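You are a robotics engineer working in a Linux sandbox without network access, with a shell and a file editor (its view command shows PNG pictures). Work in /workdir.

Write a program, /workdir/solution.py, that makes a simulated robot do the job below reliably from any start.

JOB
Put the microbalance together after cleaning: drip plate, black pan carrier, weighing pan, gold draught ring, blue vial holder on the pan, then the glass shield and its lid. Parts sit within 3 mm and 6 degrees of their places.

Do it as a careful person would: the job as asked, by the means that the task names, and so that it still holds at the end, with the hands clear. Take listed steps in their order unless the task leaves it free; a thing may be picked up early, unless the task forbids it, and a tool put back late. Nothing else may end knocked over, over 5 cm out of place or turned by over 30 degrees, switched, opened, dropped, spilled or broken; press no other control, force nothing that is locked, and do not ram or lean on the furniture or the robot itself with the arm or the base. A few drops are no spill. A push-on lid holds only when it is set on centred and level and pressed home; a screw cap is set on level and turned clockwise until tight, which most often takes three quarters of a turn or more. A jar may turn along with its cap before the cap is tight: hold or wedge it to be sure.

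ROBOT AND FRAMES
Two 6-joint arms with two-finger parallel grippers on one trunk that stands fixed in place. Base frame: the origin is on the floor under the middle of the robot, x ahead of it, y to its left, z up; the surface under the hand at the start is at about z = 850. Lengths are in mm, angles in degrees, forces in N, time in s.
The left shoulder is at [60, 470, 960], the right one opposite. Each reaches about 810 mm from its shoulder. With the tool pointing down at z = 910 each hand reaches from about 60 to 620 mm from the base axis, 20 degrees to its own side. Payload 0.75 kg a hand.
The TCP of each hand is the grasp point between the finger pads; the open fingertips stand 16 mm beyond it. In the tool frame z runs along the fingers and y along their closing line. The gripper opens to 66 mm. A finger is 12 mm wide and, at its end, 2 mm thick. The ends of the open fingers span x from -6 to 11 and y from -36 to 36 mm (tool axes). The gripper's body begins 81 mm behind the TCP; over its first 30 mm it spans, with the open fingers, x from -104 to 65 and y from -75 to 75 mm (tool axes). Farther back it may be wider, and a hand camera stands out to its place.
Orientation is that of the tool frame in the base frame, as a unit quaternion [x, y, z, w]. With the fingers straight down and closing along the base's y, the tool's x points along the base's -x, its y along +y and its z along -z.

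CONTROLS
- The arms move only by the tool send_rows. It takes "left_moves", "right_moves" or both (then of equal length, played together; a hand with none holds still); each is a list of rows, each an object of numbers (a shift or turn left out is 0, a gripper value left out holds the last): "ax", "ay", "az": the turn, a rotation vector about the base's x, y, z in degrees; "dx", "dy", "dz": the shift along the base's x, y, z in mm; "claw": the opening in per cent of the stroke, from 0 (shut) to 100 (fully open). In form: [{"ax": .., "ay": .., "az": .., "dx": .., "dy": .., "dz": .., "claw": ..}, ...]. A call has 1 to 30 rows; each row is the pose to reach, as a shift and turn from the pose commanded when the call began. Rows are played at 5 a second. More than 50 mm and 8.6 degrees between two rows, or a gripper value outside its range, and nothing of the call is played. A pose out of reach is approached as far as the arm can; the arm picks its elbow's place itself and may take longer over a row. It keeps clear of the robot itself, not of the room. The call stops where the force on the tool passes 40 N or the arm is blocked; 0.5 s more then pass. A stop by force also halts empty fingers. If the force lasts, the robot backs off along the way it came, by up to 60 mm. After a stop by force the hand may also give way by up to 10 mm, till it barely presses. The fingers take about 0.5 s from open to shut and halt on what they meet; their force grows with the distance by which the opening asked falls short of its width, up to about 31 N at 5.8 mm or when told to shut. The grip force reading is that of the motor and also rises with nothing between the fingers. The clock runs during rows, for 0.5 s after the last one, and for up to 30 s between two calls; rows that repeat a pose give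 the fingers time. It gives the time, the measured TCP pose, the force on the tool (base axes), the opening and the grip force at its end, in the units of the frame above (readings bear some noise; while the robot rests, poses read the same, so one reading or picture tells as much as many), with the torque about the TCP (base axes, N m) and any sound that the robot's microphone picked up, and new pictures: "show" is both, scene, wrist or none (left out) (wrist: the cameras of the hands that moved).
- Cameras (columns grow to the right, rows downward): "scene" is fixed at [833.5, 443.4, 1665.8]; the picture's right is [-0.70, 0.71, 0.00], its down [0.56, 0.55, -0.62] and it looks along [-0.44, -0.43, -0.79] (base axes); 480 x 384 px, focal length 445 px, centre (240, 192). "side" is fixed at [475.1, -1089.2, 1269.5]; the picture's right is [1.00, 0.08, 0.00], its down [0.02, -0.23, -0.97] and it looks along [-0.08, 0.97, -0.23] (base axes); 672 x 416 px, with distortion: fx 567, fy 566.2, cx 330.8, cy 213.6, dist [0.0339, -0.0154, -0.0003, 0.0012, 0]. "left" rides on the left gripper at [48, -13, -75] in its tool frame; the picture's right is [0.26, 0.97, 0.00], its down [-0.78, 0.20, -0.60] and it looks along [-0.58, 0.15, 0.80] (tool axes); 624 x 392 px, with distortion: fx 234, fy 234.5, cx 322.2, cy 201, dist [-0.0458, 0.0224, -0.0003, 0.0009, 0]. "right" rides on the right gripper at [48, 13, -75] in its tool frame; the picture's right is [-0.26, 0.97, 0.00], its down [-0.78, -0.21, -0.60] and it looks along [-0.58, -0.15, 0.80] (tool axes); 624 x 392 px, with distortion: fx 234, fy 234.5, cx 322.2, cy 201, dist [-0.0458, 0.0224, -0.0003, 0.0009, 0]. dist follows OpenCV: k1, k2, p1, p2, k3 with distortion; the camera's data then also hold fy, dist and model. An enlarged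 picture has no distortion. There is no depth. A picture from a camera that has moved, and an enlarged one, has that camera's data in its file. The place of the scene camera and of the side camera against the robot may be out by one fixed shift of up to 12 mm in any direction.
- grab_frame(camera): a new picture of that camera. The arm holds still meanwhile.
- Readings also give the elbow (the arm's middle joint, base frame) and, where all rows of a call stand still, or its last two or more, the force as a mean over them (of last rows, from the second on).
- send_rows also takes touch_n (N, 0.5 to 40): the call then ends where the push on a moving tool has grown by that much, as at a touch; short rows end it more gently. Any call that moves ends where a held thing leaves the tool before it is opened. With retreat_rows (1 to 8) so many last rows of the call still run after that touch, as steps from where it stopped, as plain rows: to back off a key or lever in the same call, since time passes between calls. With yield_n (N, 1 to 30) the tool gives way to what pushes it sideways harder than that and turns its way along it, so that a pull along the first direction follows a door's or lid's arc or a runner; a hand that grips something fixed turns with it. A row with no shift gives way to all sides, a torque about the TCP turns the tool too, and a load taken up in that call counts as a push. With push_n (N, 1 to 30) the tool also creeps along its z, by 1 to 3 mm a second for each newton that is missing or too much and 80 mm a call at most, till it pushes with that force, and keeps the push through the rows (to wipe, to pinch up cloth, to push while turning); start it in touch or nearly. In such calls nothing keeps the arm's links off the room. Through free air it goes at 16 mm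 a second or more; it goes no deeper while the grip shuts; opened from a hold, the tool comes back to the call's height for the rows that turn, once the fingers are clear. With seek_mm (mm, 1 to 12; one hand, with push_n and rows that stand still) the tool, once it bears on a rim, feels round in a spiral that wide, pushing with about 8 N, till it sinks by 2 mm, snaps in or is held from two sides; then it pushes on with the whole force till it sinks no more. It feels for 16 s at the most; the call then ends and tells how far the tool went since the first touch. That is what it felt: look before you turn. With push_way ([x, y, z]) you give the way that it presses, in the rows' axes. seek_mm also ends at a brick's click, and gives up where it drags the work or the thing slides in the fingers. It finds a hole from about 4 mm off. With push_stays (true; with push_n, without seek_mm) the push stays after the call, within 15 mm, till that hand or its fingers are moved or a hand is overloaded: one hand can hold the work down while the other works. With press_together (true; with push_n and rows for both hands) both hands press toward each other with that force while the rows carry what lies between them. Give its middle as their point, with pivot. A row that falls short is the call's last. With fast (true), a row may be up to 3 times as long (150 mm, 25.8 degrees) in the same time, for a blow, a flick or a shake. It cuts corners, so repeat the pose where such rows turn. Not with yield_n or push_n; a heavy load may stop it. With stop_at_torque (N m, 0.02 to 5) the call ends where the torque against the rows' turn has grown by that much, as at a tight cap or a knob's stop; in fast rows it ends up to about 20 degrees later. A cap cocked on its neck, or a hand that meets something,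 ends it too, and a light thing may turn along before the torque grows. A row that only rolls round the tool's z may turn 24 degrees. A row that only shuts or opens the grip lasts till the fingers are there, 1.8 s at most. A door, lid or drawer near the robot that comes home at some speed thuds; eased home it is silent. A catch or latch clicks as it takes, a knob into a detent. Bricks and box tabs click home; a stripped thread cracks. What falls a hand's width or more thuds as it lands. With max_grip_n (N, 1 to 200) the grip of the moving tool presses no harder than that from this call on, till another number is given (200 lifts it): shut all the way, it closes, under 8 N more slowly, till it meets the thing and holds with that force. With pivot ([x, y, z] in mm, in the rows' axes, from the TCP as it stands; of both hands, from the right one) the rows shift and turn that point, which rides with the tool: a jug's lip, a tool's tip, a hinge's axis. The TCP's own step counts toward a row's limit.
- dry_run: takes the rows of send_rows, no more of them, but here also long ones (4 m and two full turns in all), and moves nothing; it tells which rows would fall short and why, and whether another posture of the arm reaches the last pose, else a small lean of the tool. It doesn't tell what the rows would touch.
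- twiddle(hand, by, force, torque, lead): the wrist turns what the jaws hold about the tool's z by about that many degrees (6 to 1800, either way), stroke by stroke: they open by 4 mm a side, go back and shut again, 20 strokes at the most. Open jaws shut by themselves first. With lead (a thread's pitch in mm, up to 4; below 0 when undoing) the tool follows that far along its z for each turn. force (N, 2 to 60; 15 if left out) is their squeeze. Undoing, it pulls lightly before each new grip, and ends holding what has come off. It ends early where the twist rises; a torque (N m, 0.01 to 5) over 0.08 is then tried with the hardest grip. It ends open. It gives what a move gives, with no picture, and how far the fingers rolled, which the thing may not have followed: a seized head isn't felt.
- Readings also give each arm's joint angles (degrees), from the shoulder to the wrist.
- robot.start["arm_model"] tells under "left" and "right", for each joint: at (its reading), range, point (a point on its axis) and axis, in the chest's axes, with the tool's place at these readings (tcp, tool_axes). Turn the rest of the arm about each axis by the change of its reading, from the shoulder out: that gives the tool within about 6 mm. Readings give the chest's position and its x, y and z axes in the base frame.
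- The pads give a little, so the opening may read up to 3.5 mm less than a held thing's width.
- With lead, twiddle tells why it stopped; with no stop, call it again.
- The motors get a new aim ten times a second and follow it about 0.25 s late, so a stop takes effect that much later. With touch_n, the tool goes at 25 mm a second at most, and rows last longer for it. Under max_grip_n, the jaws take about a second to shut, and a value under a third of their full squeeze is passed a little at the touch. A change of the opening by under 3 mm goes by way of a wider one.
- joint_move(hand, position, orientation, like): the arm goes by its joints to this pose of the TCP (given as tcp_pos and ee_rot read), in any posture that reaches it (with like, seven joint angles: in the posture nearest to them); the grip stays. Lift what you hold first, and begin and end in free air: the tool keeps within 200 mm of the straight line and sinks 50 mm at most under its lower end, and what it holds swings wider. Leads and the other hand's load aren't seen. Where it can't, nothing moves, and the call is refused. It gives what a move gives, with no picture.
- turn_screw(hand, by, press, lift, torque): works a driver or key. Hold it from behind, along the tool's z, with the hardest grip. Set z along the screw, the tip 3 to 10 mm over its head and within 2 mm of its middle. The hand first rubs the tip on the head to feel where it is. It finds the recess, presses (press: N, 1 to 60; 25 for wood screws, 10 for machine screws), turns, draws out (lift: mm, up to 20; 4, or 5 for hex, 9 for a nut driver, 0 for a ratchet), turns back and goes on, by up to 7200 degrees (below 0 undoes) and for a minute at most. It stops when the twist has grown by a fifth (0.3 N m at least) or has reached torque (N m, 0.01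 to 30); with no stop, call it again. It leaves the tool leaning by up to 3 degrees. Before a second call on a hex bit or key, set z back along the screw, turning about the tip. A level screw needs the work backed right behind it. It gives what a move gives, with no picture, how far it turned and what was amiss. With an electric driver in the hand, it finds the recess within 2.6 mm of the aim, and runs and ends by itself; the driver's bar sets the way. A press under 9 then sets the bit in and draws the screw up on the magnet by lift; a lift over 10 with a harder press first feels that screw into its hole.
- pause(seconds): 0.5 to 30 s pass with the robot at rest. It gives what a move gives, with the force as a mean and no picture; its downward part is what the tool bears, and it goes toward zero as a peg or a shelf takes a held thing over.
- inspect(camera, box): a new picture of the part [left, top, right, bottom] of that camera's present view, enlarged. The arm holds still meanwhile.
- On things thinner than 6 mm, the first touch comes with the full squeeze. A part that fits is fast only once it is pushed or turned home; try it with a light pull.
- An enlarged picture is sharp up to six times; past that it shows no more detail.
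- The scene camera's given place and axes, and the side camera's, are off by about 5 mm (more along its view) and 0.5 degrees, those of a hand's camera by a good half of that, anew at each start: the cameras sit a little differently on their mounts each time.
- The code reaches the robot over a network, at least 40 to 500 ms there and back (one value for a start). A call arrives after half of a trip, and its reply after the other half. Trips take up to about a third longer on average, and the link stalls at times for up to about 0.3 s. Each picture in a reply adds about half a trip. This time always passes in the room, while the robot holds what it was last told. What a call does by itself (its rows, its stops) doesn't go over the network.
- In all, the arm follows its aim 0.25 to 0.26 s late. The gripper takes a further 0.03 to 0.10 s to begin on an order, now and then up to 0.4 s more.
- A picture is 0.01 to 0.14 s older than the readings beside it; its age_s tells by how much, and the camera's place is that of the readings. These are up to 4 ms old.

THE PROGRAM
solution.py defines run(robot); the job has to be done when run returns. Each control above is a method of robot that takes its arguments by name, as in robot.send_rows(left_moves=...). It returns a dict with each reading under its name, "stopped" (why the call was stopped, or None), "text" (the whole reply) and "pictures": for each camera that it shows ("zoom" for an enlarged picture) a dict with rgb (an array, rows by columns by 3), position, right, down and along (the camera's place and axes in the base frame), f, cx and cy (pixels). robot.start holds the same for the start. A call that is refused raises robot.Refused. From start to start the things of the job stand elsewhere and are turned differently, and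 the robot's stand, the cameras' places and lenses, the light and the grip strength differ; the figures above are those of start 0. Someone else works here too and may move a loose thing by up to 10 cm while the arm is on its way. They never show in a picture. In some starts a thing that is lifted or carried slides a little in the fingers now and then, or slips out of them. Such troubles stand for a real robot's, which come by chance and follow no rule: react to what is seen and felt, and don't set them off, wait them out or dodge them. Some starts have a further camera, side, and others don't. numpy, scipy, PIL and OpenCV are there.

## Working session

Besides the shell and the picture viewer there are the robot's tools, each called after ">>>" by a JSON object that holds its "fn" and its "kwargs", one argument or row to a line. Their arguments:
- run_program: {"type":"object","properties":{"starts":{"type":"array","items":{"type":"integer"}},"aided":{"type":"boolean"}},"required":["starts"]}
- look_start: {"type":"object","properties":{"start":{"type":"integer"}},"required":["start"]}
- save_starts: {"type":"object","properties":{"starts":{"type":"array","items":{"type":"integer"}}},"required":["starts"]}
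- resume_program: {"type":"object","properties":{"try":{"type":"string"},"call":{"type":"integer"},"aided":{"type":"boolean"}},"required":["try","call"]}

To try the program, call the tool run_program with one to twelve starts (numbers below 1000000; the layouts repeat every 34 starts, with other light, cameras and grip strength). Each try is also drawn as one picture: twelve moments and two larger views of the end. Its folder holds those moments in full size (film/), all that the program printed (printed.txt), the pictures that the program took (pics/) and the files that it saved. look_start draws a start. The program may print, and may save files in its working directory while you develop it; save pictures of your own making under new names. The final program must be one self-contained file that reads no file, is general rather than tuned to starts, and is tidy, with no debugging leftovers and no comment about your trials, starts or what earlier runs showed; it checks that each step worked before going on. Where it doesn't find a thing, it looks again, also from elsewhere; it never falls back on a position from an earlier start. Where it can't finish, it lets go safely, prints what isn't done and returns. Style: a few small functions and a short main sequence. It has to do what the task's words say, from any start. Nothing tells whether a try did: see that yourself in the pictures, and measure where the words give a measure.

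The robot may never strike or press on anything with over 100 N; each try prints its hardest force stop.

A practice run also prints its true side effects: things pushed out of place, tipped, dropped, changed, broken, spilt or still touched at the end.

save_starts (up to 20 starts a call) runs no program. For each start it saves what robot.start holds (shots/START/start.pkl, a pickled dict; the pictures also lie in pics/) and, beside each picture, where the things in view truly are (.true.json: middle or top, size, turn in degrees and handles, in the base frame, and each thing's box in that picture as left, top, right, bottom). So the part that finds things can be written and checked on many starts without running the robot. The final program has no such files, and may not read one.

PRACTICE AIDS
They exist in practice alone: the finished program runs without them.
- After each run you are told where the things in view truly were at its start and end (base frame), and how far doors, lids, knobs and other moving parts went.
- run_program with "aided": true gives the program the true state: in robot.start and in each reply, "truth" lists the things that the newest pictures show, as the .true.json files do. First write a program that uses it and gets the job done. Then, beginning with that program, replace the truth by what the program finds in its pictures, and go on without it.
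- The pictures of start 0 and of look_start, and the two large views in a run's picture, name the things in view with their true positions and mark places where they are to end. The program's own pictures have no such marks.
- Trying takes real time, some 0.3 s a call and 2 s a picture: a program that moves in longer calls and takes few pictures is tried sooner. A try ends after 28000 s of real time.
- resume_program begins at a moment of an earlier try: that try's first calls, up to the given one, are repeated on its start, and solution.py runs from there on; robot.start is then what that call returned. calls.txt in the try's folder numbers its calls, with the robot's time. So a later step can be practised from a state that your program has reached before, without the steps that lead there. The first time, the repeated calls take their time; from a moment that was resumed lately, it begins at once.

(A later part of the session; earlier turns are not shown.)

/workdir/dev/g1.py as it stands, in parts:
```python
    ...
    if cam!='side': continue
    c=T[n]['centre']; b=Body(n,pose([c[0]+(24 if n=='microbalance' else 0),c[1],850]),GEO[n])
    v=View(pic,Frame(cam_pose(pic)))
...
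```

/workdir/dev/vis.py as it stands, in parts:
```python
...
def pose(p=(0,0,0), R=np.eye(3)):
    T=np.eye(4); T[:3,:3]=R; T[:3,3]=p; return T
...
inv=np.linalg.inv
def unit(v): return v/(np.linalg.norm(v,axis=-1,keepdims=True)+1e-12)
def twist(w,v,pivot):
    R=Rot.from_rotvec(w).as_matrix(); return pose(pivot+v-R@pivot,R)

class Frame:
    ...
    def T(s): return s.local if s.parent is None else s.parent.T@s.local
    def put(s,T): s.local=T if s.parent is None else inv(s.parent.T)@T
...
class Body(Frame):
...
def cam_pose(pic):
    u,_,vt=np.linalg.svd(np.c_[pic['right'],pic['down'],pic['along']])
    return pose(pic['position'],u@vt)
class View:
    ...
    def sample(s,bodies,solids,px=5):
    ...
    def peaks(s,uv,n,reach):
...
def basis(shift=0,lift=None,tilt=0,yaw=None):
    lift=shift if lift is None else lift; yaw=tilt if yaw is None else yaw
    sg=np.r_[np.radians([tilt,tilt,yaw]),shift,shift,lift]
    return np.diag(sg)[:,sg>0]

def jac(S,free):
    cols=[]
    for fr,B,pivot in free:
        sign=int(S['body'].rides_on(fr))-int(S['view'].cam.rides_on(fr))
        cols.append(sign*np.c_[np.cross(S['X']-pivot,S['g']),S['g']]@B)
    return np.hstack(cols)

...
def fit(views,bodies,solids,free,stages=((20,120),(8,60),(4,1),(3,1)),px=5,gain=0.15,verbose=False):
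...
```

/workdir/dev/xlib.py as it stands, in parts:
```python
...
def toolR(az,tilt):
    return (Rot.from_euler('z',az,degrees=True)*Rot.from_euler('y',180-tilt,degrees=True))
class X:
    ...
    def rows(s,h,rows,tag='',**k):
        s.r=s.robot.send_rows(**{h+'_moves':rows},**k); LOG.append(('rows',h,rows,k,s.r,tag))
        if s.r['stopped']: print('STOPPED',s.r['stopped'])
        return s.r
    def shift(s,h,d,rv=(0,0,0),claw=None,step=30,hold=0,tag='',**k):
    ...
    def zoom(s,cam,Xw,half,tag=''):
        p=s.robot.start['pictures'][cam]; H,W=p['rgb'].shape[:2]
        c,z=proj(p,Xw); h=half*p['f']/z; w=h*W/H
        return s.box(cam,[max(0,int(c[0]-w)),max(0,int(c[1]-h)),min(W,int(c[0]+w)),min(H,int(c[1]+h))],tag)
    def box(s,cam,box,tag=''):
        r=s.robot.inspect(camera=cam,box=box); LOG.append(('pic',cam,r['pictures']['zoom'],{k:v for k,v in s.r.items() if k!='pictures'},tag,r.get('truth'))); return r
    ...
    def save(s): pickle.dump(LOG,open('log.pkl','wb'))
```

View /workdir/view/a.png

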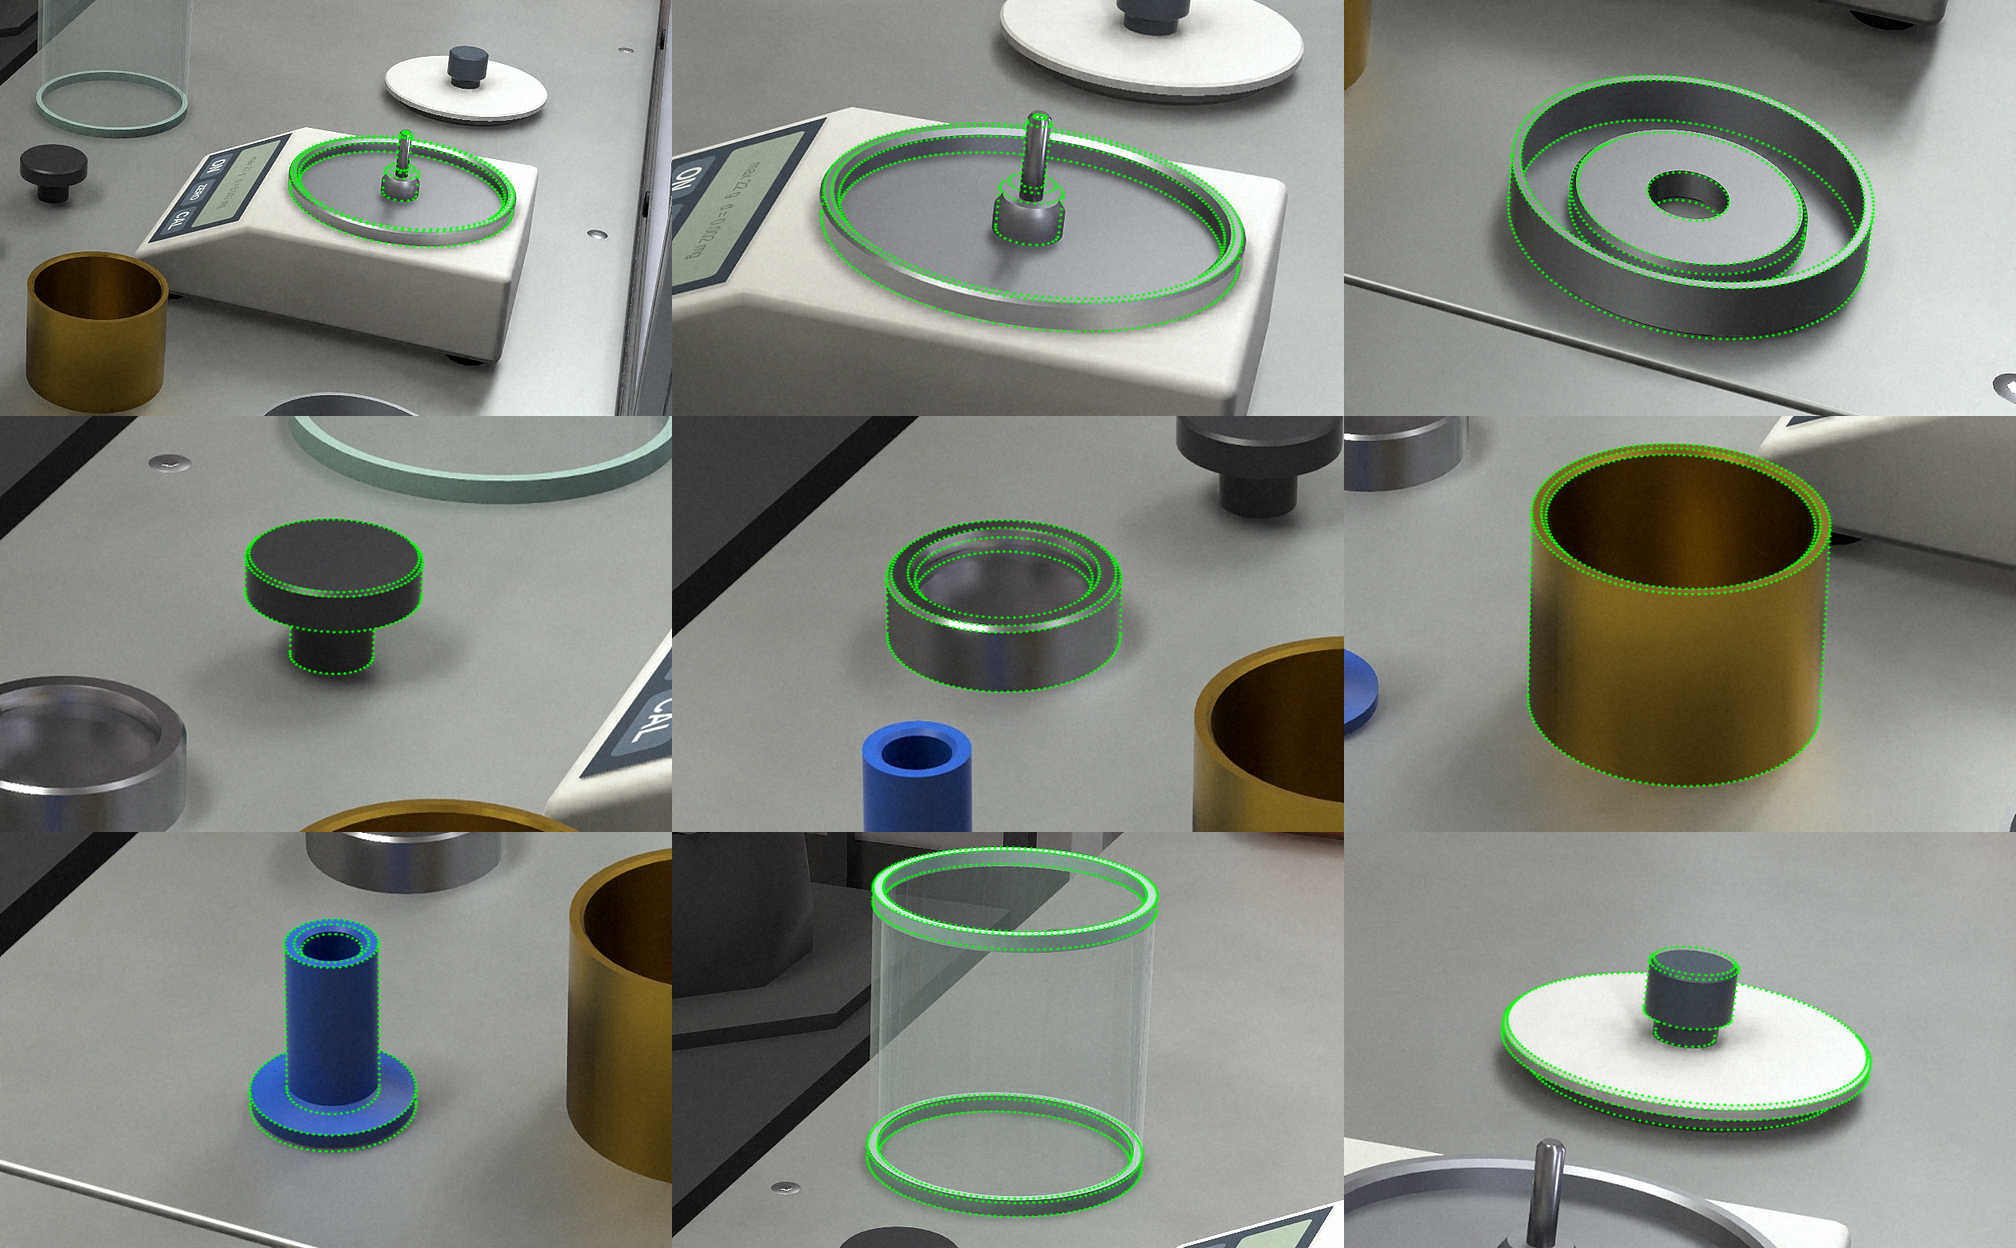

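```bash
cd /workdir; cat > dev/geo.py <<'E'
GEO={
'drip plate':[[(9.5,0),(42,0),(42,14),(40,14),(40,2),(27.5,2),(27.5,6.5),(26,8),(9.5,8)]],
'pan carrier':[[(0,0),(9,0),(9,15),(19,15),(19,23.3),(18.3,24),(0,24)]],
'weighing pan':[[(0,0),(25,0),(25,14),(24,15),(20.5,15),(19,13.5),(19,11),(0,11)]],
'draught ring':[[(28.5,0),(31.5,0),(31.5,46),(29.5,46),(28.5,45)]],
'vial holder':[[(0,0),(18,0),(18,4),(10,4),(10,40),(8,40),(6.5,38.5),(6.5,6),(0,6)]],
'glass shield':[[(44.5,0),(48,0),(48,5),(44.5,5)],[(44.5,95),(48,95),(48,100),(44.5,100)]],
'shield lid':[[(0,0),(43,0),(43,6),(50,6),(50,9),(49,10),(8,10),(8,17),(12,17),(12,32),(11,33),(0,33)]],
'microbalance':[[(0,52),(53,52),(53,59),(51,59),(49,57),(49,52.5),(8,52.5),(8,63),(6,65),(3,65),(3,85),(2,86),(0,86)]],
}
E
cat > dev/g2.py <<'E'
import sys,pickle,glob; sys.path[:0]=['dev','tools']
from vis import *; from geo import GEO; from mont import mont
G={n:[np.array(o,float) for o in os] for n,os in GEO.items()}
# tied parameters
par=[];idx={}
for n,os in G.items():
    for k,o in enumerate(os):
        for j in range(len(o)):
            for a in (0,1):
                key=(n,a,o[j,a])
                if key not in par: par.append(key)
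                idx[n,k,j,a]=par.index(key)
val=np.array([p[2] for p in par]); sig0=np.array([1e-3 if p[2]==0 else 2. for p in par]); v0=val.copy()
starts=[]
for f in sorted(glob.glob('runs/006_start*/log.pkl')):
    L=pickle.load(open(f,'rb')); T={t['name']:t for t in L[0][1]['truth']}
    cams={c:Frame(cam_pose(L[0][1]['pictures'][c])) for c in ('scene','side')}
    B={n:Body(n,pose([T[n]['centre'][0]+(24 if n=='microbalance' else 0),T[n]['centre'][1],850]),G[n]) for n in G}
    V=[(View(e[2],cams[e[1]]),e[4]) for e in L[1:]]
    allb=list(B.values())
    for c in cams:
        vs=[v for v,n in V if v.cam is cams[c] and n!='microbalance']
        parts=[b for b in allb if b.name!='microbalance']
        q=fit(vs,parts,allb,[(cams[c],basis(8,tilt=.5),cams[c].T[:3,3])],stages=((70,200),(30,100),(8,60),(4,1)),px=12)
    b=B['microbalance']; fit([v for v,n in V if n=='microbalance'],[b],allb,[(b,basis(3),b.T[:3,3])])
    print(f,q[0],b.T[:3,3]-T['microbalance']['centre'])
    starts.append((cams,B,V,{n:B[n].T[:3,3].copy() for n in B}))
    b.local[2,3]=850
NG=len(par); NP=12+16
for it,sg in enumerate([3,3,2,2,1.5,1.5,1,1,.8,.8,.8,.8]):
    K=NG+NP*len(starts); H=np.zeros((K,K)); g=np.zeros(K); cnt=np.zeros(NG); tot=0;n_=0
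    H[range(NG),range(NG)]+=1/sig0**2; g[:NG]+=(v0-val)/sig0**2
    for si,(cams,B,V,P0) in enumerate(starts):
        o=NG+NP*si; allb=list(B.values())
        free=[(cams[c],basis(8,tilt=.6),cams[c].T[:3,3]) for c in cams]+[(b,basis(3 if b.name=='microbalance' else .35,lift=0),b.T[:3,3]) for b in allb]
        H[range(o,o+NP),range(o,o+NP)]+=1
        for bi,b in enumerate(allb):
            s=3 if b.name=='microbalance' else .35
            g[o+12+2*bi:o+14+2*bi]+=(P0[b.name]-b.T[:3,3])[:2]/s
        for v,n in V:
            S=v.sample([B[n]],allb,4)[0]
            if not len(S['X']): continue
            d,w=v.peaks(S['uv'],S['n'],8); e=w*np.exp(-.5*(d/sg)**2); k=e.argmax(1); r=np.arange(len(k)); ww=e[r,k]; dd=d[r,k]
            J=np.zeros((len(k),K)); J[:,o:o+NP]=jac(S,free)
            rad=unit((S['X']-B[n].T[:3,3])*[1,1,0]); jr=(rad*S['g']).sum(1); jz=S['g'][:,2]
            for i,(kk,j,typ) in enumerate(S['I']):
                J[i,idx[n,kk,j,0]]+=jr[i]
                if typ==0: J[i,idx[n,kk,j,1]]+=jz[i]
            H+=.2*J.T@(J*ww[:,None]); g+=.2*J.T@(ww*dd); tot+=ww.sum(); n_+=len(ww)
        starts[si]=(cams,B,V,P0); starts[si][3]['free']=free
    x=np.linalg.solve(H,g); val+=x[:NG]; sd=np.sqrt(np.diag(inv(H)))
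    for (n,k,j,a),i in idx.items(): G[n][k][j,a]=val[i] if par[i][2]!=0 else 0
    for si,(cams,B,V,P0) in enumerate(starts):
        j=NG+NP*si
        for fr,Bm,p in P0['free']:
            t=Bm@x[j:j+Bm.shape[1]]; j+=Bm.shape[1]; fr.put(twist(t[:3],t[3:],p.copy())@fr.T)
        for n in B: B[n].outlines=G[n]
    print(it,tot/n_)
for n in G: print(n,[[tuple(map(float,p.round(2))) for p in o] for o in G[n]])
for (cams,B,V,P0),f in zip(starts,sorted(glob.glob('runs/006_start*/log.pkl'))): print(B['microbalance'].T[:3,3].round(2))
pickle.dump((G,starts),open('dev/bundle.pkl','wb'))
E
time python3 dev/g2.py
```

```text
runs/006_start17/log.pkl 0.46516263892926846 [ 27.77038967  -0.36198963 -43.70490471]
runs/006_start2/log.pkl 0.44461470215479465 [ 28.67457049  -0.39605487 -43.46576791]
runs/006_start26/log.pkl 0.42457980348291796 [ 28.03559138  -0.35941619 -43.18447128]
runs/006_start32/log.pkl 0.45941815754827225 [ 2.81308000e+01 -2.42512324e-02 -4.30895418e+01]
runs/006_start5/log.pkl 0.42629891551800875 [ 2.86698779e+01 -4.28323600e-02 -4.32718798e+01]
0 0.7393096
1 0.79759705
2 0.78095096
3 0.7859284
4 0.76772624
5 0.76951414
6 0.7404619
7 0.7423918
8 0.7224684
9 0.72338814
10 0.7237958
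11 0.7239192
drip plate [[(9.54, 0.0), (41.91, 0.0), (41.91, 13.86), (39.91, 13.86), (39.91, 2.39), (27.77, 2.39), (27.77, 6.91), (26.47, 8.36), (9.54, 8.36)]]
pan carrier [[(0.0, 0.0), (8.93, 0.0), (8.93, 14.94), (18.9, 14.94), (18.9, 22.86), (17.97, 23.92), (0.0, 23.92)]]
weighing pan [[(0.0, 0.0), (24.94, 0.0), (24.94, 13.9), (23.95, 14.93), (19.95, 14.93), (19.61, 13.19), (19.61, 11.26), (0.0, 11.26)]]
draught ring [[(28.5, 0.0), (31.42, 0.0), (31.42, 45.89), (29.3, 45.89), (28.5, 44.78)]]
vial holder [[(0.0, 0.0), (17.9, 0.0), (17.9, 3.82), (9.88, 3.82), (9.88, 39.89), (7.41, 39.89), (6.45, 38.84), (6.45, 6.0), (0.0, 6.0)]]
glass shield [[(44.79, 0.0), (48.08, 0.0), (48.08, 5.92), (44.79, 5.92)], [(44.79, 93.95), (48.08, 93.95), (48.08, 99.92), (44.79, 99.92)]]
shield lid [[(0.0, 0.0), (40.11, 0.0), (40.11, 6.87), (49.89, 6.87), (49.89, 9.83), (48.98, 10.97), (8.89, 10.97), (8.89, 17.88), (11.88, 17.88), (11.88, 31.86), (10.99, 32.93), (0.0, 32.93)]]
microbalance [[(0.0, 51.1), (52.9, 51.1), (52.9, 58.86), (50.23, 58.86), (48.68, 57.41), (48.68, 52.06), (8.93, 52.06), (8.93, 63.1), (7.0, 61.86), (2.91, 61.86), (2.91, 84.9), (1.93, 85.88), (0.0, 85.88)]]
[582.74  90.11 850.  ]
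[483.04 190.   850.  ]
[533.01  40.03 850.  ]
[533.06  89.88 850.  ]
[483.   140.04 850.  ]
real	0m44.785s
user	1m11.000s
sys	0m4.330s
```

```bash
cd /workdir; cat > dev/kin.py <<'E'
import numpy as np
from scipy.spatial.transform import Rotation as Rot
class Kin:
    def __init__(s,start,h):
        m=start['arm_model'][h]; u=[0,1,3,4,5,6]; s.u=u
        s.at=np.array(m['at'])[u]; s.pt=np.array(m['point'])[u]+start['chest position']; s.ax=np.array(m['axis'])[u]
        s.ax/=np.linalg.norm(s.ax,axis=1,keepdims=True)
        s.T0=np.eye(4); s.T0[:3,3]=np.array(m['tcp'])+start['chest position']; s.T0[:3,:3]=Rot.from_matrix(np.array(m['tool_axes']).T).as_matrix()
    def fk(s,q):
        T=np.eye(4); P=[];A=[]
        for p,a,d in zip(s.pt,s.ax,np.radians(q-s.at)):
            P.append(T[:3,:3]@p+T[:3,3]); A.append(T[:3,:3]@a)
            R=Rot.from_rotvec(a*d).as_matrix(); M=np.eye(4); M[:3,:3]=R; M[:3,3]=p-R@p; T=T@M
        T=T@s.T0; P,A=np.array(P),np.array(A)
        return T,np.c_[np.cross(A,T[:3,3]-P)*np.pi/180,A].T
    def ik(s,T,q):
        q=np.array(q,float)
        for i in range(8):
            F,J=s.fk(q); e=np.r_[T[:3,3]-F[:3,3],Rot.from_matrix(T[:3,:3]@F[:3,:3].T).as_rotvec(degrees=True)]
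            q=q+np.linalg.solve(J,e)
        return q
def readT(r,h):
    T=np.eye(4); T[:3,3]=r[h+'_tcp_pos']; T[:3,:3]=Rot.from_quat(r[h+'_ee_rot']).as_matrix(); return T
def readq(r,h): return np.array(r[h+'_joint angles'])[[0,1,3,4,5,6]]
E
cat > dev/a1.py <<'E'
import sys,pickle; sys.path[:0]=['dev','tools']
from kin import *
np.set_printoptions(suppress=True,linewidth=200,precision=2)
L=pickle.load(open('runs/005_start5/log.pkl','rb')); st=L[0][1]; h='left'; K=Kin(st,h)
C=readT(st,h); 
for e in L[1:]:
    if e[0]!='rows': continue
    row=e[2][-1]; r=e[4]
    C[:3,3]+=[row[k] for k in('dx','dy','dz')]; C[:3,:3]=Rot.from_rotvec([row[k] for k in('ax','ay','az')],degrees=True).as_matrix()@C[:3,:3]
    q0=readq(r,h); q=K.ik(readT(r,h),q0); qc=K.ik(C,q0); F,J=K.fk(q)
    tau=J.T@np.r_[np.array(r[h+'_wrist_force'])/1000*180/np.pi,r[h+'_torque']]
    print(r['time_s'],'q',q[:3],q[4].round(2),'c-q',qc-q,'tau',tau)
E
python3 dev/a1.py | awk 'NR<28 || NR>44'
```

```text
2.4 q [38.39  5.03 88.28] 56.74 c-q [ 0.3   0.53 -0.02 -0.81 -0.51  0.67] tau [ 0.49 -1.52 -1.8   0.15 -0.6  -0.02]
3.5 q [38.21 14.24 90.09] 45.46 c-q [ 0.31  0.86 -0.75 -1.35  0.15  1.48] tau [ 0.32 -1.55 -1.77  0.16 -0.6   0.04]
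4.3 q [38.22 14.8  90.02] 46.03 c-q [ 0.35  0.52 -1.18 -1.49  0.14  1.73] tau [-0.33  0.44  2.88 -0.05  1.68  0.01]
5.1 q [38.17 14.82 89.96] 46.06 c-q [ 0.45  0.17 -1.56 -1.52  0.08  1.49] tau [0.26 1.44 3.07 0.11 1.73 0.01]
5.8 q [38.23 14.83 89.12] 46.09 c-q [ 0.47 -0.18 -1.11 -1.3  -0.02  1.09] tau [-0.46  1.91  3.4  -0.11  1.57 -0.01]
6.6 q [38.25 14.8  89.14] 45.97 c-q [ 0.48 -0.53 -0.66 -1.16 -0.    1.15] tau [ 0.14  0.14 -0.54 -0.   -0.26 -0.03]
7.4 q [38.25 14.8  89.43] 45.68 c-q [ 0.49 -0.88 -0.5  -1.03  0.32  1.21] tau [ 0.24 -0.43 -2.91  0.01 -1.69 -0.04]
8.5 q [38.2  14.79 89.48] 45.71 c-q [ 0.46 -0.72 -0.76 -1.2   0.36  1.26] tau [-0.17 -0.16 -2.07 -0.07 -1.26 -0.01]
9.2 q [38.22 14.79 89.49] 45.71 c-q [ 0.35 -0.57 -0.97 -1.12  0.42  1.12] tau [-0.07  0.84 -0.46 -0.01 -0.5   0.02]
10.0 q [38.23 14.8  89.45] 45.74 c-q [ 0.25 -0.43 -1.15 -1.09  0.45  1.11] tau [ 0.57  0.64  0.43  0.13  0.1  -0.04]
10.8 q [38.18 14.78 89.43] 45.75 c-q [ 0.23 -0.27 -1.34 -1.21  0.51  1.15] tau [0.32 1.41 2.07 0.08 0.88 0.01]
11.5 q [38.08 14.76 89.32] 45.77 c-q [ 0.24 -0.1  -1.45 -1.17  0.55  1.14] tau [ 0.12  1.53  3.3  -0.    1.62 -0.02]
12.3 q [37.98 14.76 89.15] 45.81 c-q [ 0.26  0.05 -1.49 -1.14  0.58  1.18] tau [ 0.17  1.4   3.31  0.01  1.66 -0.02]
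13.0 q [37.97 14.78 89.04] 45.9 c-q [ 0.34 -0.12 -1.17 -1.21  0.43  1.3 ] tau [0.28 1.14 2.4  0.12 1.13 0.05]
13.8 q [37.94 14.78 89.02] 45.92 c-q [ 0.47 -0.27 -0.93 -1.29  0.34  1.47] tau [ 0.78  0.47  0.6   0.19  0.27 -0.02]
14.6 q [37.97 14.71 89.16] 45.73 c-q [ 0.51 -0.35 -0.86 -1.24  0.46  1.38] tau [-0.36  0.17 -0.76 -0.05 -0.52  0.01]
15.3 q [37.97 14.72 89.17] 45.72 c-q [ 0.6  -0.5  -0.66 -1.3   0.41  1.49] tau [-0.37 -0.84 -2.56 -0.08 -1.33  0.  ]
16.1 q [38.04 14.7  89.22] 45.69 c-q [ 0.62 -0.63 -0.5  -1.32  0.38  1.52] tau [-0.24 -0.72 -2.32 -0.06 -1.18  0.  ]
16.9 q [38.11 14.66 89.32] 45.75 c-q [ 0.63 -0.74 -0.39 -1.36  0.25  1.51] tau [-0.18 -0.18 -2.31 -0.02 -1.49  0.03]
17.6 q [38.26 14.71 89.26] 45.87 c-q [ 0.57 -0.93 -0.11 -1.37  0.07  1.46] tau [-0.56 -0.48 -2.39 -0.1  -1.47  0.04]
18.4 q [38.39 14.64 89.69] 45.66 c-q [ 0.52 -1.   -0.33 -1.25  0.22  1.36] tau [-0.43 -0.11 -2.4  -0.08 -1.49  0.02]
19.1 q [38.39 14.68 89.62] 45.82 c-q [ 0.61 -1.19 -0.05 -1.35  0.    1.45] tau [-0.32 -0.23 -2.24 -0.07 -1.37  0.01]
19.9 q [38.51 14.68 90.02] 45.77 c-q [ 0.57 -1.33 -0.24 -1.34 -0.01  1.41] tau [-0.49 -0.6  -3.24 -0.15 -1.86 -0.03]
20.6 q [38.63 14.68 90.07] 45.85 c-q [ 0.54 -1.48 -0.09 -1.36 -0.15  1.35] tau [-0.4  -0.32 -3.19 -0.12 -1.94 -0.02]
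21.4 q [38.77 14.61 90.29] 45.73 c-q [ 0.49 -1.56 -0.11 -1.18 -0.1   1.21] tau [-0.6  -0.56 -3.79 -0.13 -2.23  0.  ]
22.2 q [38.66 14.54 90.31] 45.67 c-q [ 0.08 -0.62 -1.38 -0.91  0.34  0.92] tau [ 0.35  1.86  2.37  0.03  0.89 -0.04]
22.9 q [38.51 14.56 90.16] 45.79 c-q [ 0.12 -0.75 -1.06 -0.94  0.16  0.99] tau [ 0.11  1.02  1.06  0.02  0.39 -0.  ]
36.7 q [38.69 14.44 89.2 ] 45.98 c-q [ 0.05 -0.51 -0.27 -0.96  0.03  0.88] tau [ 0.07 -1.35 -2.84 -0.02 -1.35 -0.01]
37.5 q [38.62 14.42 89.27] 45.93 c-q [ 0.12 -0.53 -0.47 -1.    0.25  0.97] tau [ 0.09 -0.37 -1.58 -0.02 -0.91 -0.02]
38.3 q [38.55 14.4  89.32] 46.0 c-q [ 0.19 -0.56 -0.66 -1.1   0.36  1.09] tau [-0.02  0.78 -0.2  -0.04 -0.47 -0.02]
39.2 q [38.58 14.4  89.31] 46.15 c-q [ 0.16 -0.59 -0.79 -0.99  0.39  1.  ] tau [-0.08  0.26 -0.59 -0.05 -0.57 -0.02]
40.0 q [38.53 14.41 89.18] 46.5 c-q [ 0.21 -0.66 -0.79 -1.1   0.22  1.07] tau [ 0.47  1.29  1.17  0.11  0.25 -0.02]
40.7 q [38.58 14.38 89.22] 46.53 c-q [ 0.16 -0.66 -0.97 -0.93  0.36  0.93] tau [ 0.3   0.99  0.6   0.05 -0.01 -0.  ]
41.5 q [38.55 14.36 89.24] 46.64 c-q [ 0.19 -0.68 -1.12 -0.99  0.43  0.98] tau [-0.25  1.03  0.73 -0.12  0.06 -0.03]
42.2 q [38.59 14.45 89.05] 47.02 c-q [ 0.15 -0.73 -0.8  -0.95 -0.13  1.  ] tau [ 0.4   0.78  0.33  0.07  0.02 -0.03]
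43.0 q [38.56 14.38 89.17] 46.83 c-q [ 0.17 -0.62 -0.77 -1.03 -0.11  0.95] tau [0.3  0.98 1.19 0.08 0.58 0.01]
43.8 q [38.57 14.37 89.17] 46.7 c-q [ 0.17 -0.57 -0.64 -0.99 -0.17  0.97] tau [-0.03  0.65 -0.17 -0.04 -0.18 -0.02]
44.5 q [38.57 14.37 89.15] 46.5 c-q [ 0.17 -0.53 -0.49 -0.89 -0.15  0.93] tau [ 0.11  0.06 -0.47  0.01 -0.2   0.  ]
45.3 q [38.55 14.38 89.13] 46.36 c-q [ 0.19 -0.5  -0.33 -0.96 -0.18  0.87] tau [ 0.21 -0.57 -1.72  0.02 -0.84 -0.03]
46.1 q [38.54 14.33 89.28] 46.16 c-q [ 0.2  -0.4  -0.35 -0.92 -0.16  0.87] tau [-0.16 -0.81 -1.85 -0.06 -0.84 -0.  ]
46.9 q [38.49 14.32 89.43] 45.85 c-q [ 0.25 -0.35 -0.36 -1.07 -0.02  1.04] tau [ 0.22 -1.18 -2.84  0.05 -1.41  0.  ]
47.7 q [38.53 14.33 89.55] 45.62 c-q [ 0.2  -0.32 -0.35 -0.99  0.04  0.95] tau [ 0.22 -1.38 -2.79  0.01 -1.31 -0.02]
48.5 q [38.55 14.29 89.79] 45.32 c-q [ 0.19 -0.23 -0.46 -0.93  0.16  0.9 ] tau [ 0.45 -1.47 -2.99  0.11 -1.42  0.01]
49.2 q [38.52 14.33 89.73] 45.44 c-q [ 0.22 -0.23 -0.26 -1.   -0.14  0.97] tau [-0.14 -1.16 -2.51 -0.07 -1.21 -0.02]
50.0 q [38.49 14.32 89.94] 45.24 c-q [ 0.25 -0.17 -0.35 -1.03 -0.12  1.03] tau [ 0.22 -0.81 -2.38  0.04 -1.21  0.01]
50.7 q [38.49 14.31 90.02] 45.17 c-q [ 0.25 -0.12 -0.29 -1.03 -0.23  1.03] tau [ 0.54 -1.5  -2.59  0.11 -1.12 -0.03]
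51.5 q [38.54 14.29 90.14] 45.59 c-q [ 0.2  -0.36 -1.21 -0.87  0.42  0.84] tau [ 0.55  1.62  2.38  0.11  0.97 -0.02]
52.5 q [38.53 14.29 90.1 ] 45.63 c-q [ 0.21 -0.37 -1.16 -0.88  0.38  0.85] tau [-0.08  0.91  1.41 -0.03  0.69 -0.01]
53.5 q [38.46 14.28 90.07] 45.64 c-q [ 0.28 -0.35 -1.13 -1.11  0.36  1.15] tau [0.23 1.15 1.62 0.05 0.75 0.  ]
54.6 q [38.46 14.32 89.91] 46.29 c-q [ 0.28 -0.39 -0.98 -1.05 -0.29  1.19] tau [ 0.4   1.71  2.95  0.1   1.32 -0.01]
55.6 q [38.47 14.35 89.77] 46.4 c-q [ 0.27 -0.42 -0.84 -1.05 -0.4   1.19] tau [0.18 1.81 3.14 0.12 1.49 0.04]
```

```bash
cd /workdir; cat > dev/geo.py <<'E'
GEO={
'drip plate':[[(9.5,0),(42,0),(42,14),(40,14),(40,2.5),(27.8,2.5),(27.8,7),(26.5,8.5),(9.5,8.5)]],
'pan carrier':[[(0,0),(9,0),(9,15),(19,15),(19,23),(18,24),(0,24)]],
'weighing pan':[[(0,0),(25,0),(25,14),(24,15),(20,15),(19,13.5),(19,11),(0,11)]],
'draught ring':[[(28.5,0),(31.5,0),(31.5,46),(29.5,46),(28.5,45)]],
'vial holder':[[(0,0),(18,0),(18,4),(10,4),(10,40),(7.5,40),(6.5,39),(6.5,6),(0,6)]],
'glass shield':[[(44.8,0),(48.2,0),(48.2,6),(44.8,6)],[(44.8,94),(48.2,94),(48.2,100),(44.8,100)]],
'shield lid':[[(0,0),(40,0),(40,7),(50,7),(50,10),(49,11),(9,11),(9,18),(12,18),(12,32),(11,33),(0,33)]],
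'microbalance':[[(0,51),(53,51),(53,59),(50.2,59),(48.7,57.5),(48.7,52),(9,52),(9,61),(7,63),(3,63),(3,85),(2,86),(0,86)]],
}
E
cat > dev/e3.py <<'E'
def sendq(x,h,K,qs,tag='',**k):
    C0=K.fk(x.qc)[0]; rows=[]
    for q in qs:
        C=K.fk(q)[0]
        rows.append(dict(zip(['dx','dy','dz','ax','ay','az'],map(float,np.r_[C[:3,3]-C0[:3,3],Rot.from_matrix(C[:3,:3]@C0[:3,:3].T).as_rotvec(degrees=True)]))))
    x.qc=np.array(qs[-1]); x.rows(h,rows,(tag,x.qc.copy()),**k)
def run(robot):
    x=X(robot); h='left'; K=Kin(robot.start,h); x.qc=K.at.copy()
    b=np.array(x.T['microbalance']['centre'])+[28,0,0]
    az=np.degrees(np.arctan2(b[1]-470,b[0]-60))
    T=np.eye(4); T[:3,:3]=toolR(az,30).as_matrix(); T[:3,3]=[b[0]-8,b[1]+6,985.]
    q0=K.ik(T,np.array([-az,15,88,0,46,0.]))
    qs=list(np.linspace(x.qc,q0,16)[1:]); sendq(x,h,K,qs,'go')
    for i in range(4): sendq(x,h,K,[q0]*(1 if i<3 else 20),'wait')
    for j in range(6):
        st=[.2,.2,.15,.3,.25,.4][j]
        for n,i in enumerate(list(range(1,11))+list(range(9,-11,-1))+list(range(-9,1))):
            q=q0.copy(); q[j]+=st*i; sendq(x,h,K,[q,q],f'j{j}')
            if n%4==1 or i in (8,-8) and 0: x.box(h,[117,0,507,245],f'j{j}')
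        sendq(x,h,K,[q0]*25,'wait')
    for c in [100,75,50,25,0]:
        x.shift(h,[0,0,0],claw=c,hold=2)
        x.box(h,[0,0,624,392],f'claw{c}'); x.box(h,[214,100,438,240],f'claw{c}')
    x.save()
E
cat dev/xlib.py dev/kin.py dev/e3.py > solution.py
```

```text
(no output)
```

>>> {"fn": "run_program", "kwargs": {
  "starts": [5,17],
  "aided": true
}}

```text
start 5: the program ran to its end; ended at 288 s after 326 calls; force stops 0; side effects: none; picture: runs/007_start5/film.png
truly, at the start (base frame, mm): drip plate middle [496.0, -26.0, 857.0], turned -73.0 degrees; pan carrier middle [292.0, 163.0, 862.0], turned 46.0 degrees; weighing pan middle [266.0, 82.0, 857.0], turned 107.0 degrees; draught ring middle [375.0, 4.0, 873.0], turned 94.0 degrees; vial holder middle [300.0, -30.0, 870.0], turned 79.0 degrees; glass shield middle [280.0, 296.0, 900.0], turned -165.0 degrees; shield lid middle [484.0, 402.0, 866.0], turned -39.0 degrees; cell light button middle [558.0, -60.0, 1140.0], slid to -0.0 (shut 0.0, open 2.0); microbalance middle [455.0, 140.0, 893.0], turned -90.0 degrees
truly, at the end (base frame, mm): drip plate middle [496.0, -26.0, 857.0], turned -73.0 degrees; pan carrier middle [292.0, 163.0, 862.0], turned 46.0 degrees; weighing pan middle [266.0, 82.0, 857.0], turned 107.0 degrees; draught ring middle [375.0, 4.0, 873.0], turned 94.0 degrees; vial holder middle [300.0, -30.0, 870.0], turned 79.0 degrees; glass shield middle [280.0, 296.0, 900.0], turned -165.0 degrees; shield lid middle [484.0, 402.0, 866.0], turned -39.0 degrees; microbalance middle [455.0, 140.0, 893.0], turned -90.0 degrees; cell light button middle [558.0, -60.0, 1140.0], slid to -0.0 (shut 0.0, open 2.0); tube cap middle [715.0, -113.0, 967.0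], turned -140.0 degrees; tare key middle [786.0, 217.0, 832.0], slid to -0.0 (shut 0.0, open 2.0); empty tube middle [715.0, -113.0, 912.0], turned -140.0 degrees; tube cap middle [715.0, -175.0, 967.0], turned -118.0 degrees; empty tube middle [715.0, -175.0, 912.0], turned -118.0 degrees; tube cap middle [775.0, -134.0, 967.0], turned -136.0 degrees; test-tube rack middle [725.0, -165.0, 885.0], turned -90.0 degrees
truly, parts that move: cell light button slides from 0 (shut) to 2 (open) mm: -0 at the start, -0 to -0 on the way, -0 at the end; tare key slides from 0 (shut) to 2 (open) mm: -0 at the start, -0 to -0 on the way, -0 at the end; scale power key slides from 0 (shut) to 2 (open) mm: -0 at the start, -0 to -0 on the way, -0 at the end

start 17: the program ran to its end; ended at 403 s after 326 calls; force stops 0; side effects: none; picture: runs/007_start17/film.png
truly, at the start (base frame, mm): drip plate middle [556.0, -103.0, 857.0], turned -6.0 degrees; pan carrier middle [353.0, -102.0, 862.0], turned -78.0 degrees; weighing pan middle [445.0, -128.0, 857.0], turned 109.0 degrees; draught ring middle [431.0, -36.0, 873.0], turned 14.0 degrees; vial holder middle [345.0, 62.0, 870.0], turned -37.0 degrees; glass shield middle [403.0, 306.0, 900.0], turned 169.0 degrees; shield lid middle [531.0, 282.0, 866.0], turned -97.0 degrees; microbalance middle [555.0, 90.0, 893.0], turned -90.0 degrees; cell light button middle [658.0, -110.0, 1140.0], slid to -0.0 (shut 0.0, open 2.0)
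truly, at the end (base frame, mm): drip plate middle [556.0, -103.0, 857.0], turned -6.0 degrees; pan carrier middle [353.0, -102.0, 862.0], turned -78.0 degrees; weighing pan middle [445.0, -128.0, 857.0], turned 109.0 degrees; draught ring middle [431.0, -36.0, 873.0], turned 14.0 degrees; vial holder middle [345.0, 62.0, 870.0], turned -37.0 degrees; glass shield middle [403.0, 306.0, 900.0], turned 169.0 degrees; shield lid middle [531.0, 282.0, 866.0], turned -97.0 degrees; microbalance middle [555.0, 90.0, 893.0], turned -90.0 degrees; cell light button middle [658.0, -110.0, 1140.0], slid to -0.0 (shut 0.0, open 2.0); tube cap middle [815.0, -163.0, 967.0], turned -140.0 degrees; empty tube middle [815.0, -163.0, 912.0], turned -140.0 degrees; tube cap middle [815.0, -226.0, 967.0], turned -118.0 degrees; empty tube middle [815.0, -226.0, 912.0], turned -118.0 degrees; scale power key middle [887.0, 311.0, 832.0], slid to -0.0 (shut 0.0, open 2.0); tube cap middle [875.0, -184.0, 967.0], turned -136.0 degrees; test-tube rack middle [825.0, -215.0, 885.0], turned -90.0 degrees
truly, parts that move: cell light button slides from 0 (shut) to 2 (open) mm: -0 at the start, -0 to -0 on the way, -0 at the end; scale power key slides from 0 (shut) to 2 (open) mm: -0 at the start, -0 to -0 on the way, -0 at the end
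```

```bash
cd /workdir; cat > dev/a2.py <<'E'
import sys,pickle; sys.path[:0]=['dev','tools']
from kin import *
import cv2
np.set_printoptions(suppress=True,linewidth=200,precision=2)
for s in (5,17):
    L=pickle.load(open(f'runs/007_start{s}/log.pkl','rb')); st=L[0][1]; h='left'; K=Kin(st,h)
    D={}
    for e in L[1:]:
        if e[0]!='rows' or not e[5]: continue
        r=e[4]; tag,qc=e[5]
        q0=readq(r,h); q=K.ik(readT(r,h),q0)
        if tag[0]=='j': D.setdefault(int(tag[1]),[]).append((qc,q))
        else: print(tag,r['time_s'],qc-q,q-q0,r[h+'_wrist_force'])
    for j in D:
        a=np.array(D[j]); print(j,'c',a[-1,0,j].round(2),' '.join(f'{v:.2f}' for v in a[:,1,j]-a[-1,0,j]))
E
python3 dev/a2.py
```

```text
go 3.7 [ 0.18  0.52 -0.06 -1.   -0.58  0.8 ] [ 0.01  0.05 -0.06 -0.12  0.07  0.09] [0.6, -1.9, 3.4]
wait 4.5 [ 0.25  0.5  -0.13 -1.24 -0.46  1.1 ] [ 0.04 -0.02  0.01  0.01 -0.05 -0.11] [0.1, -1.3, 3.0]
wait 5.2 [ 0.27  0.46 -0.1  -1.3  -0.56  1.15] [ 0.02  0.02 -0.02  0.07  0.05 -0.16] [1.2, -1.7, 3.1]
wait 6.0 [ 0.29  0.47 -0.17 -1.32 -0.5   1.18] [-0.    0.01 -0.05  0.09 -0.01 -0.19] [0.3, -2.1, 2.9]
wait 10.6 [ 0.32  0.41 -0.34 -1.35 -0.02  1.12] [-0.03  0.06  0.02  0.13  0.02 -0.03] [2.7, -3.1, 3.4]
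wait 55.5 [ 0.55 -0.05 -0.64 -1.41  0.23  1.35] [ 0.04  0.13 -0.08 -0.01  0.07 -0.06] [-0.5, 0.8, -0.1]
wait 100.7 [ 0.45  0.36 -0.6  -1.39  0.02  1.24] [ 0.04  0.02 -0.02  0.06 -0.03 -0.04] [-4.0, 2.8, -0.1]
wait 145.8 [ 0.43  0.01 -0.76 -1.44  0.34  1.14] [-0.04 -0.03 -0.06  0.01  0.06 -0.04] [2.1, -1.1, 1.8]
wait 190.7 [ 0.41 -0.15 -0.68 -1.08  0.02  1.38] [-0.02  0.02 -0.04 -0.04 -0.02  0.01] [1.1, 1.2, 0.4]
wait 235.8 [ 0.38 -0.15 -0.75 -1.43  0.31  1.42] [ 0.    0.03  0.03 -0.2  -0.12  0.17] [-0.5, 0.4, -1.3]
wait 280.7 [ 0.34 -0.11 -0.91 -1.19  0.37  1.53] [ 0.04 -0.01  0.09 -0.13 -0.17  0.16] [-0.2, -0.4, 1.9]
0 c 37.99 -0.30 -0.26 0.01 0.16 0.39 0.67 0.81 1.01 1.15 1.35 1.36 1.27 1.17 0.90 0.87 0.55 0.51 0.16 0.01 -0.23 -0.37 -0.62 -0.76 -0.92 -1.13 -1.43 -1.53 -1.75 -2.02 -2.13 -2.14 -2.06 -1.98 -1.79 -1.57 -1.30 -1.13 -1.04 -0.70 -0.59
1 c 15.28 -0.00 0.01 0.02 0.32 0.32 0.63 0.89 0.98 1.25 1.41 1.41 1.49 1.44 1.43 1.49 1.44 1.47 1.43 1.40 1.39 1.25 1.09 1.00 0.80 0.62 0.50 0.09 -0.15 -0.24 -0.45 -0.47 -0.53 -0.54 -0.55 -0.49 -0.54 -0.55 -0.56 -0.49 -0.44
2 c 89.38 0.64 0.69 0.65 1.26 1.23 1.23 1.48 1.69 1.93 2.00 1.96 1.98 1.96 1.87 1.92 1.60 1.60 1.21 1.19 0.87 1.06 1.01 0.83 0.34 0.25 0.20 0.12 0.06 -0.15 -0.49 -0.46 -0.59 -0.40 -0.27 -0.32 -0.27 -0.13 0.08 0.29 0.63
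3 c -0.03 1.38 1.84 1.71 2.28 2.68 2.67 3.02 3.41 3.41 4.05 4.05 3.52 3.64 3.46 2.85 2.85 2.09 1.99 1.37 1.37 0.78 0.78 0.61 0.11 0.11 -0.57 -0.57 -0.93 -1.51 -1.51 -1.50 -0.98 -0.98 -0.57 -0.05 -0.04 0.15 0.53 1.17 1.16
4 c 45.39 -0.02 0.39 0.48 0.42 0.52 1.25 1.19 1.63 1.83 1.99 1.99 2.08 1.50 1.48 1.53 1.22 1.24 0.73 0.21 0.08 -0.39 -0.41 -0.38 -1.00 -0.98 -1.27 -1.41 -1.91 -1.88 -2.34 -2.31 -2.23 -2.26 -2.15 -1.41 -1.42 -1.33 -0.62 -0.62 -0.14
5 c -0.01 -1.03 -0.01 -0.18 0.61 0.89 0.89 1.34 2.04 2.31 2.31 2.51 2.23 2.25 1.29 1.28 0.57 0.46 0.46 -0.71 -0.73 -1.42 -1.84 -1.87 -2.36 -3.27 -3.65 -3.66 -3.67 -4.77 -4.77 -4.85 -4.53 -4.08 -4.07 -3.70 -3.30 -2.30 -2.09 -2.09 -1.68
go 3.9 [ 0.2   0.37 -0.85 -1.21 -0.59  0.74] [-0.   -0.07  0.03 -0.09 -0.05  0.11] [-12.7, 9.6, -3.0]
wait 5.0 [ 0.23  0.1  -0.33 -1.31 -0.71  0.79] [-0.03  0.09 -0.08  0.01  0.07  0.06] [-12.9, 8.5, -2.2]
wait 6.0 [ 0.23  0.13 -0.38 -1.27 -0.58  0.77] [ 0.07 -0.04  0.07 -0.03 -0.06  0.07] [-12.5, 8.6, -3.1]
wait 7.1 [ 0.24  0.09 -0.27 -1.27 -0.64  0.79] [ 0.06  0.01 -0.04 -0.02  0.    0.06] [-10.8, 7.9, -2.8]
wait 11.9 [ 0.26  0.02 -0.14 -1.26 -0.58  0.85] [ 0.04 -0.02  0.03 -0.04 -0.06  0.  ] [-7.2, 5.2, -1.5]
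wait 74.6 [ 0.44 -0.4  -0.38 -1.33 -0.16  0.64] [ 0.06 -0.    0.07 -0.07 -0.08  0.11] [-3.7, 2.4, 0.1]
wait 137.1 [ 0.44  0.12 -0.88 -1.49  0.09  1.1 ] [ 0.05  0.08 -0.03 -0.1   0.07  0.15] [-1.1, 1.2, 1.3]
wait 200.1 [ 0.49 -0.29 -1.17 -1.57  0.39  1.37] [ 0.   -0.02 -0.04  0.07 -0.03 -0.03] [5.3, -2.7, 1.6]
wait 262.8 [ 0.32 -0.65  0.17 -0.91 -0.73  0.75] [ 0.08  0.14 -0.18 -0.09  0.09  0.1 ] [-1.4, 0.3, 0.9]
wait 325.9 [ 0.45 -0.51 -0.52 -1.32  0.05  1.03] [-0.05 -0.1   0.21  0.02 -0.19  0.02] [-3.3, 2.5, -1.5]
wait 388.7 [ 0.41 -0.71 -0.14 -1.22 -0.42  1.29] [-0.01  0.11 -0.17  0.02  0.18 -0.04] [3.5, -2.4, 1.4]
0 c 36.0 -0.23 -0.09 0.00 0.16 0.47 0.69 0.76 1.00 1.23 1.40 1.40 1.20 0.96 0.95 0.53 0.39 0.23 0.08 -0.14 -0.21 -0.48 -0.67 -0.77 -1.20 -1.38 -1.45 -1.69 -1.93 -2.08 -2.19 -2.20 -2.01 -1.92 -1.74 -1.51 -1.25 -1.08 -0.98 -0.70 -0.49
1 c 39.5 0.38 0.45 0.48 0.79 0.81 1.15 1.20 1.22 1.18 1.22 1.28 1.42 1.45 1.46 1.46 1.51 1.51 1.33 1.39 1.38 1.38 1.35 1.27 1.29 1.25 0.73 0.72 0.04 0.06 -0.02 -0.10 -0.22 -0.20 -0.15 -0.23 -0.26 -0.18 -0.24 -0.31 -0.17
2 c 49.69 0.87 1.09 0.88 0.70 0.92 1.08 1.16 1.78 1.93 2.13 1.48 1.60 1.59 1.49 1.16 1.05 1.29 0.50 0.55 0.33 0.12 0.12 0.14 0.15 -0.22 -0.40 -0.48 -0.75 -0.60 -0.77 -0.85 -0.90 -0.79 -0.41 -0.42 0.01 0.45 0.46 0.85 0.87
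3 c 0.0 1.57 1.87 2.57 2.58 2.69 2.94 3.05 3.40 4.10 4.10 4.05 4.09 3.62 3.63 3.08 2.62 2.58 2.09 1.60 1.63 1.10 0.59 0.58 0.07 0.07 -0.32 -0.54 -0.54 -1.06 -1.59 -1.60 -1.09 -1.19 -0.78 -0.06 0.00 0.46 0.52 0.65 0.92
4 c 60.86 0.86 0.66 0.56 1.39 1.67 1.72 2.05 1.88 2.24 2.59 3.13 3.00 1.96 1.91 2.10 1.86 1.60 0.42 0.79 -0.02 0.11 -0.58 -0.65 -0.72 -0.73 -0.96 -1.56 -1.51 -2.11 -2.16 -2.03 -2.01 -2.09 -1.29 -1.02 -1.07 -0.89 -0.33 -0.27 0.02
5 c -0.05 -0.49 -0.47 -0.07 0.27 0.59 1.01 1.49 1.84 2.32 2.75 2.95 2.45 2.14 1.62 0.92 1.01 0.51 0.04 0.06 -0.95 -1.34 -1.80 -2.53 -2.54 -3.01 -3.01 -3.59 -4.23 -4.66 -4.65 -4.62 -4.45 -3.88 -3.53 -3.53 -3.15 -2.32 -1.86 -1.17 -1.17
```

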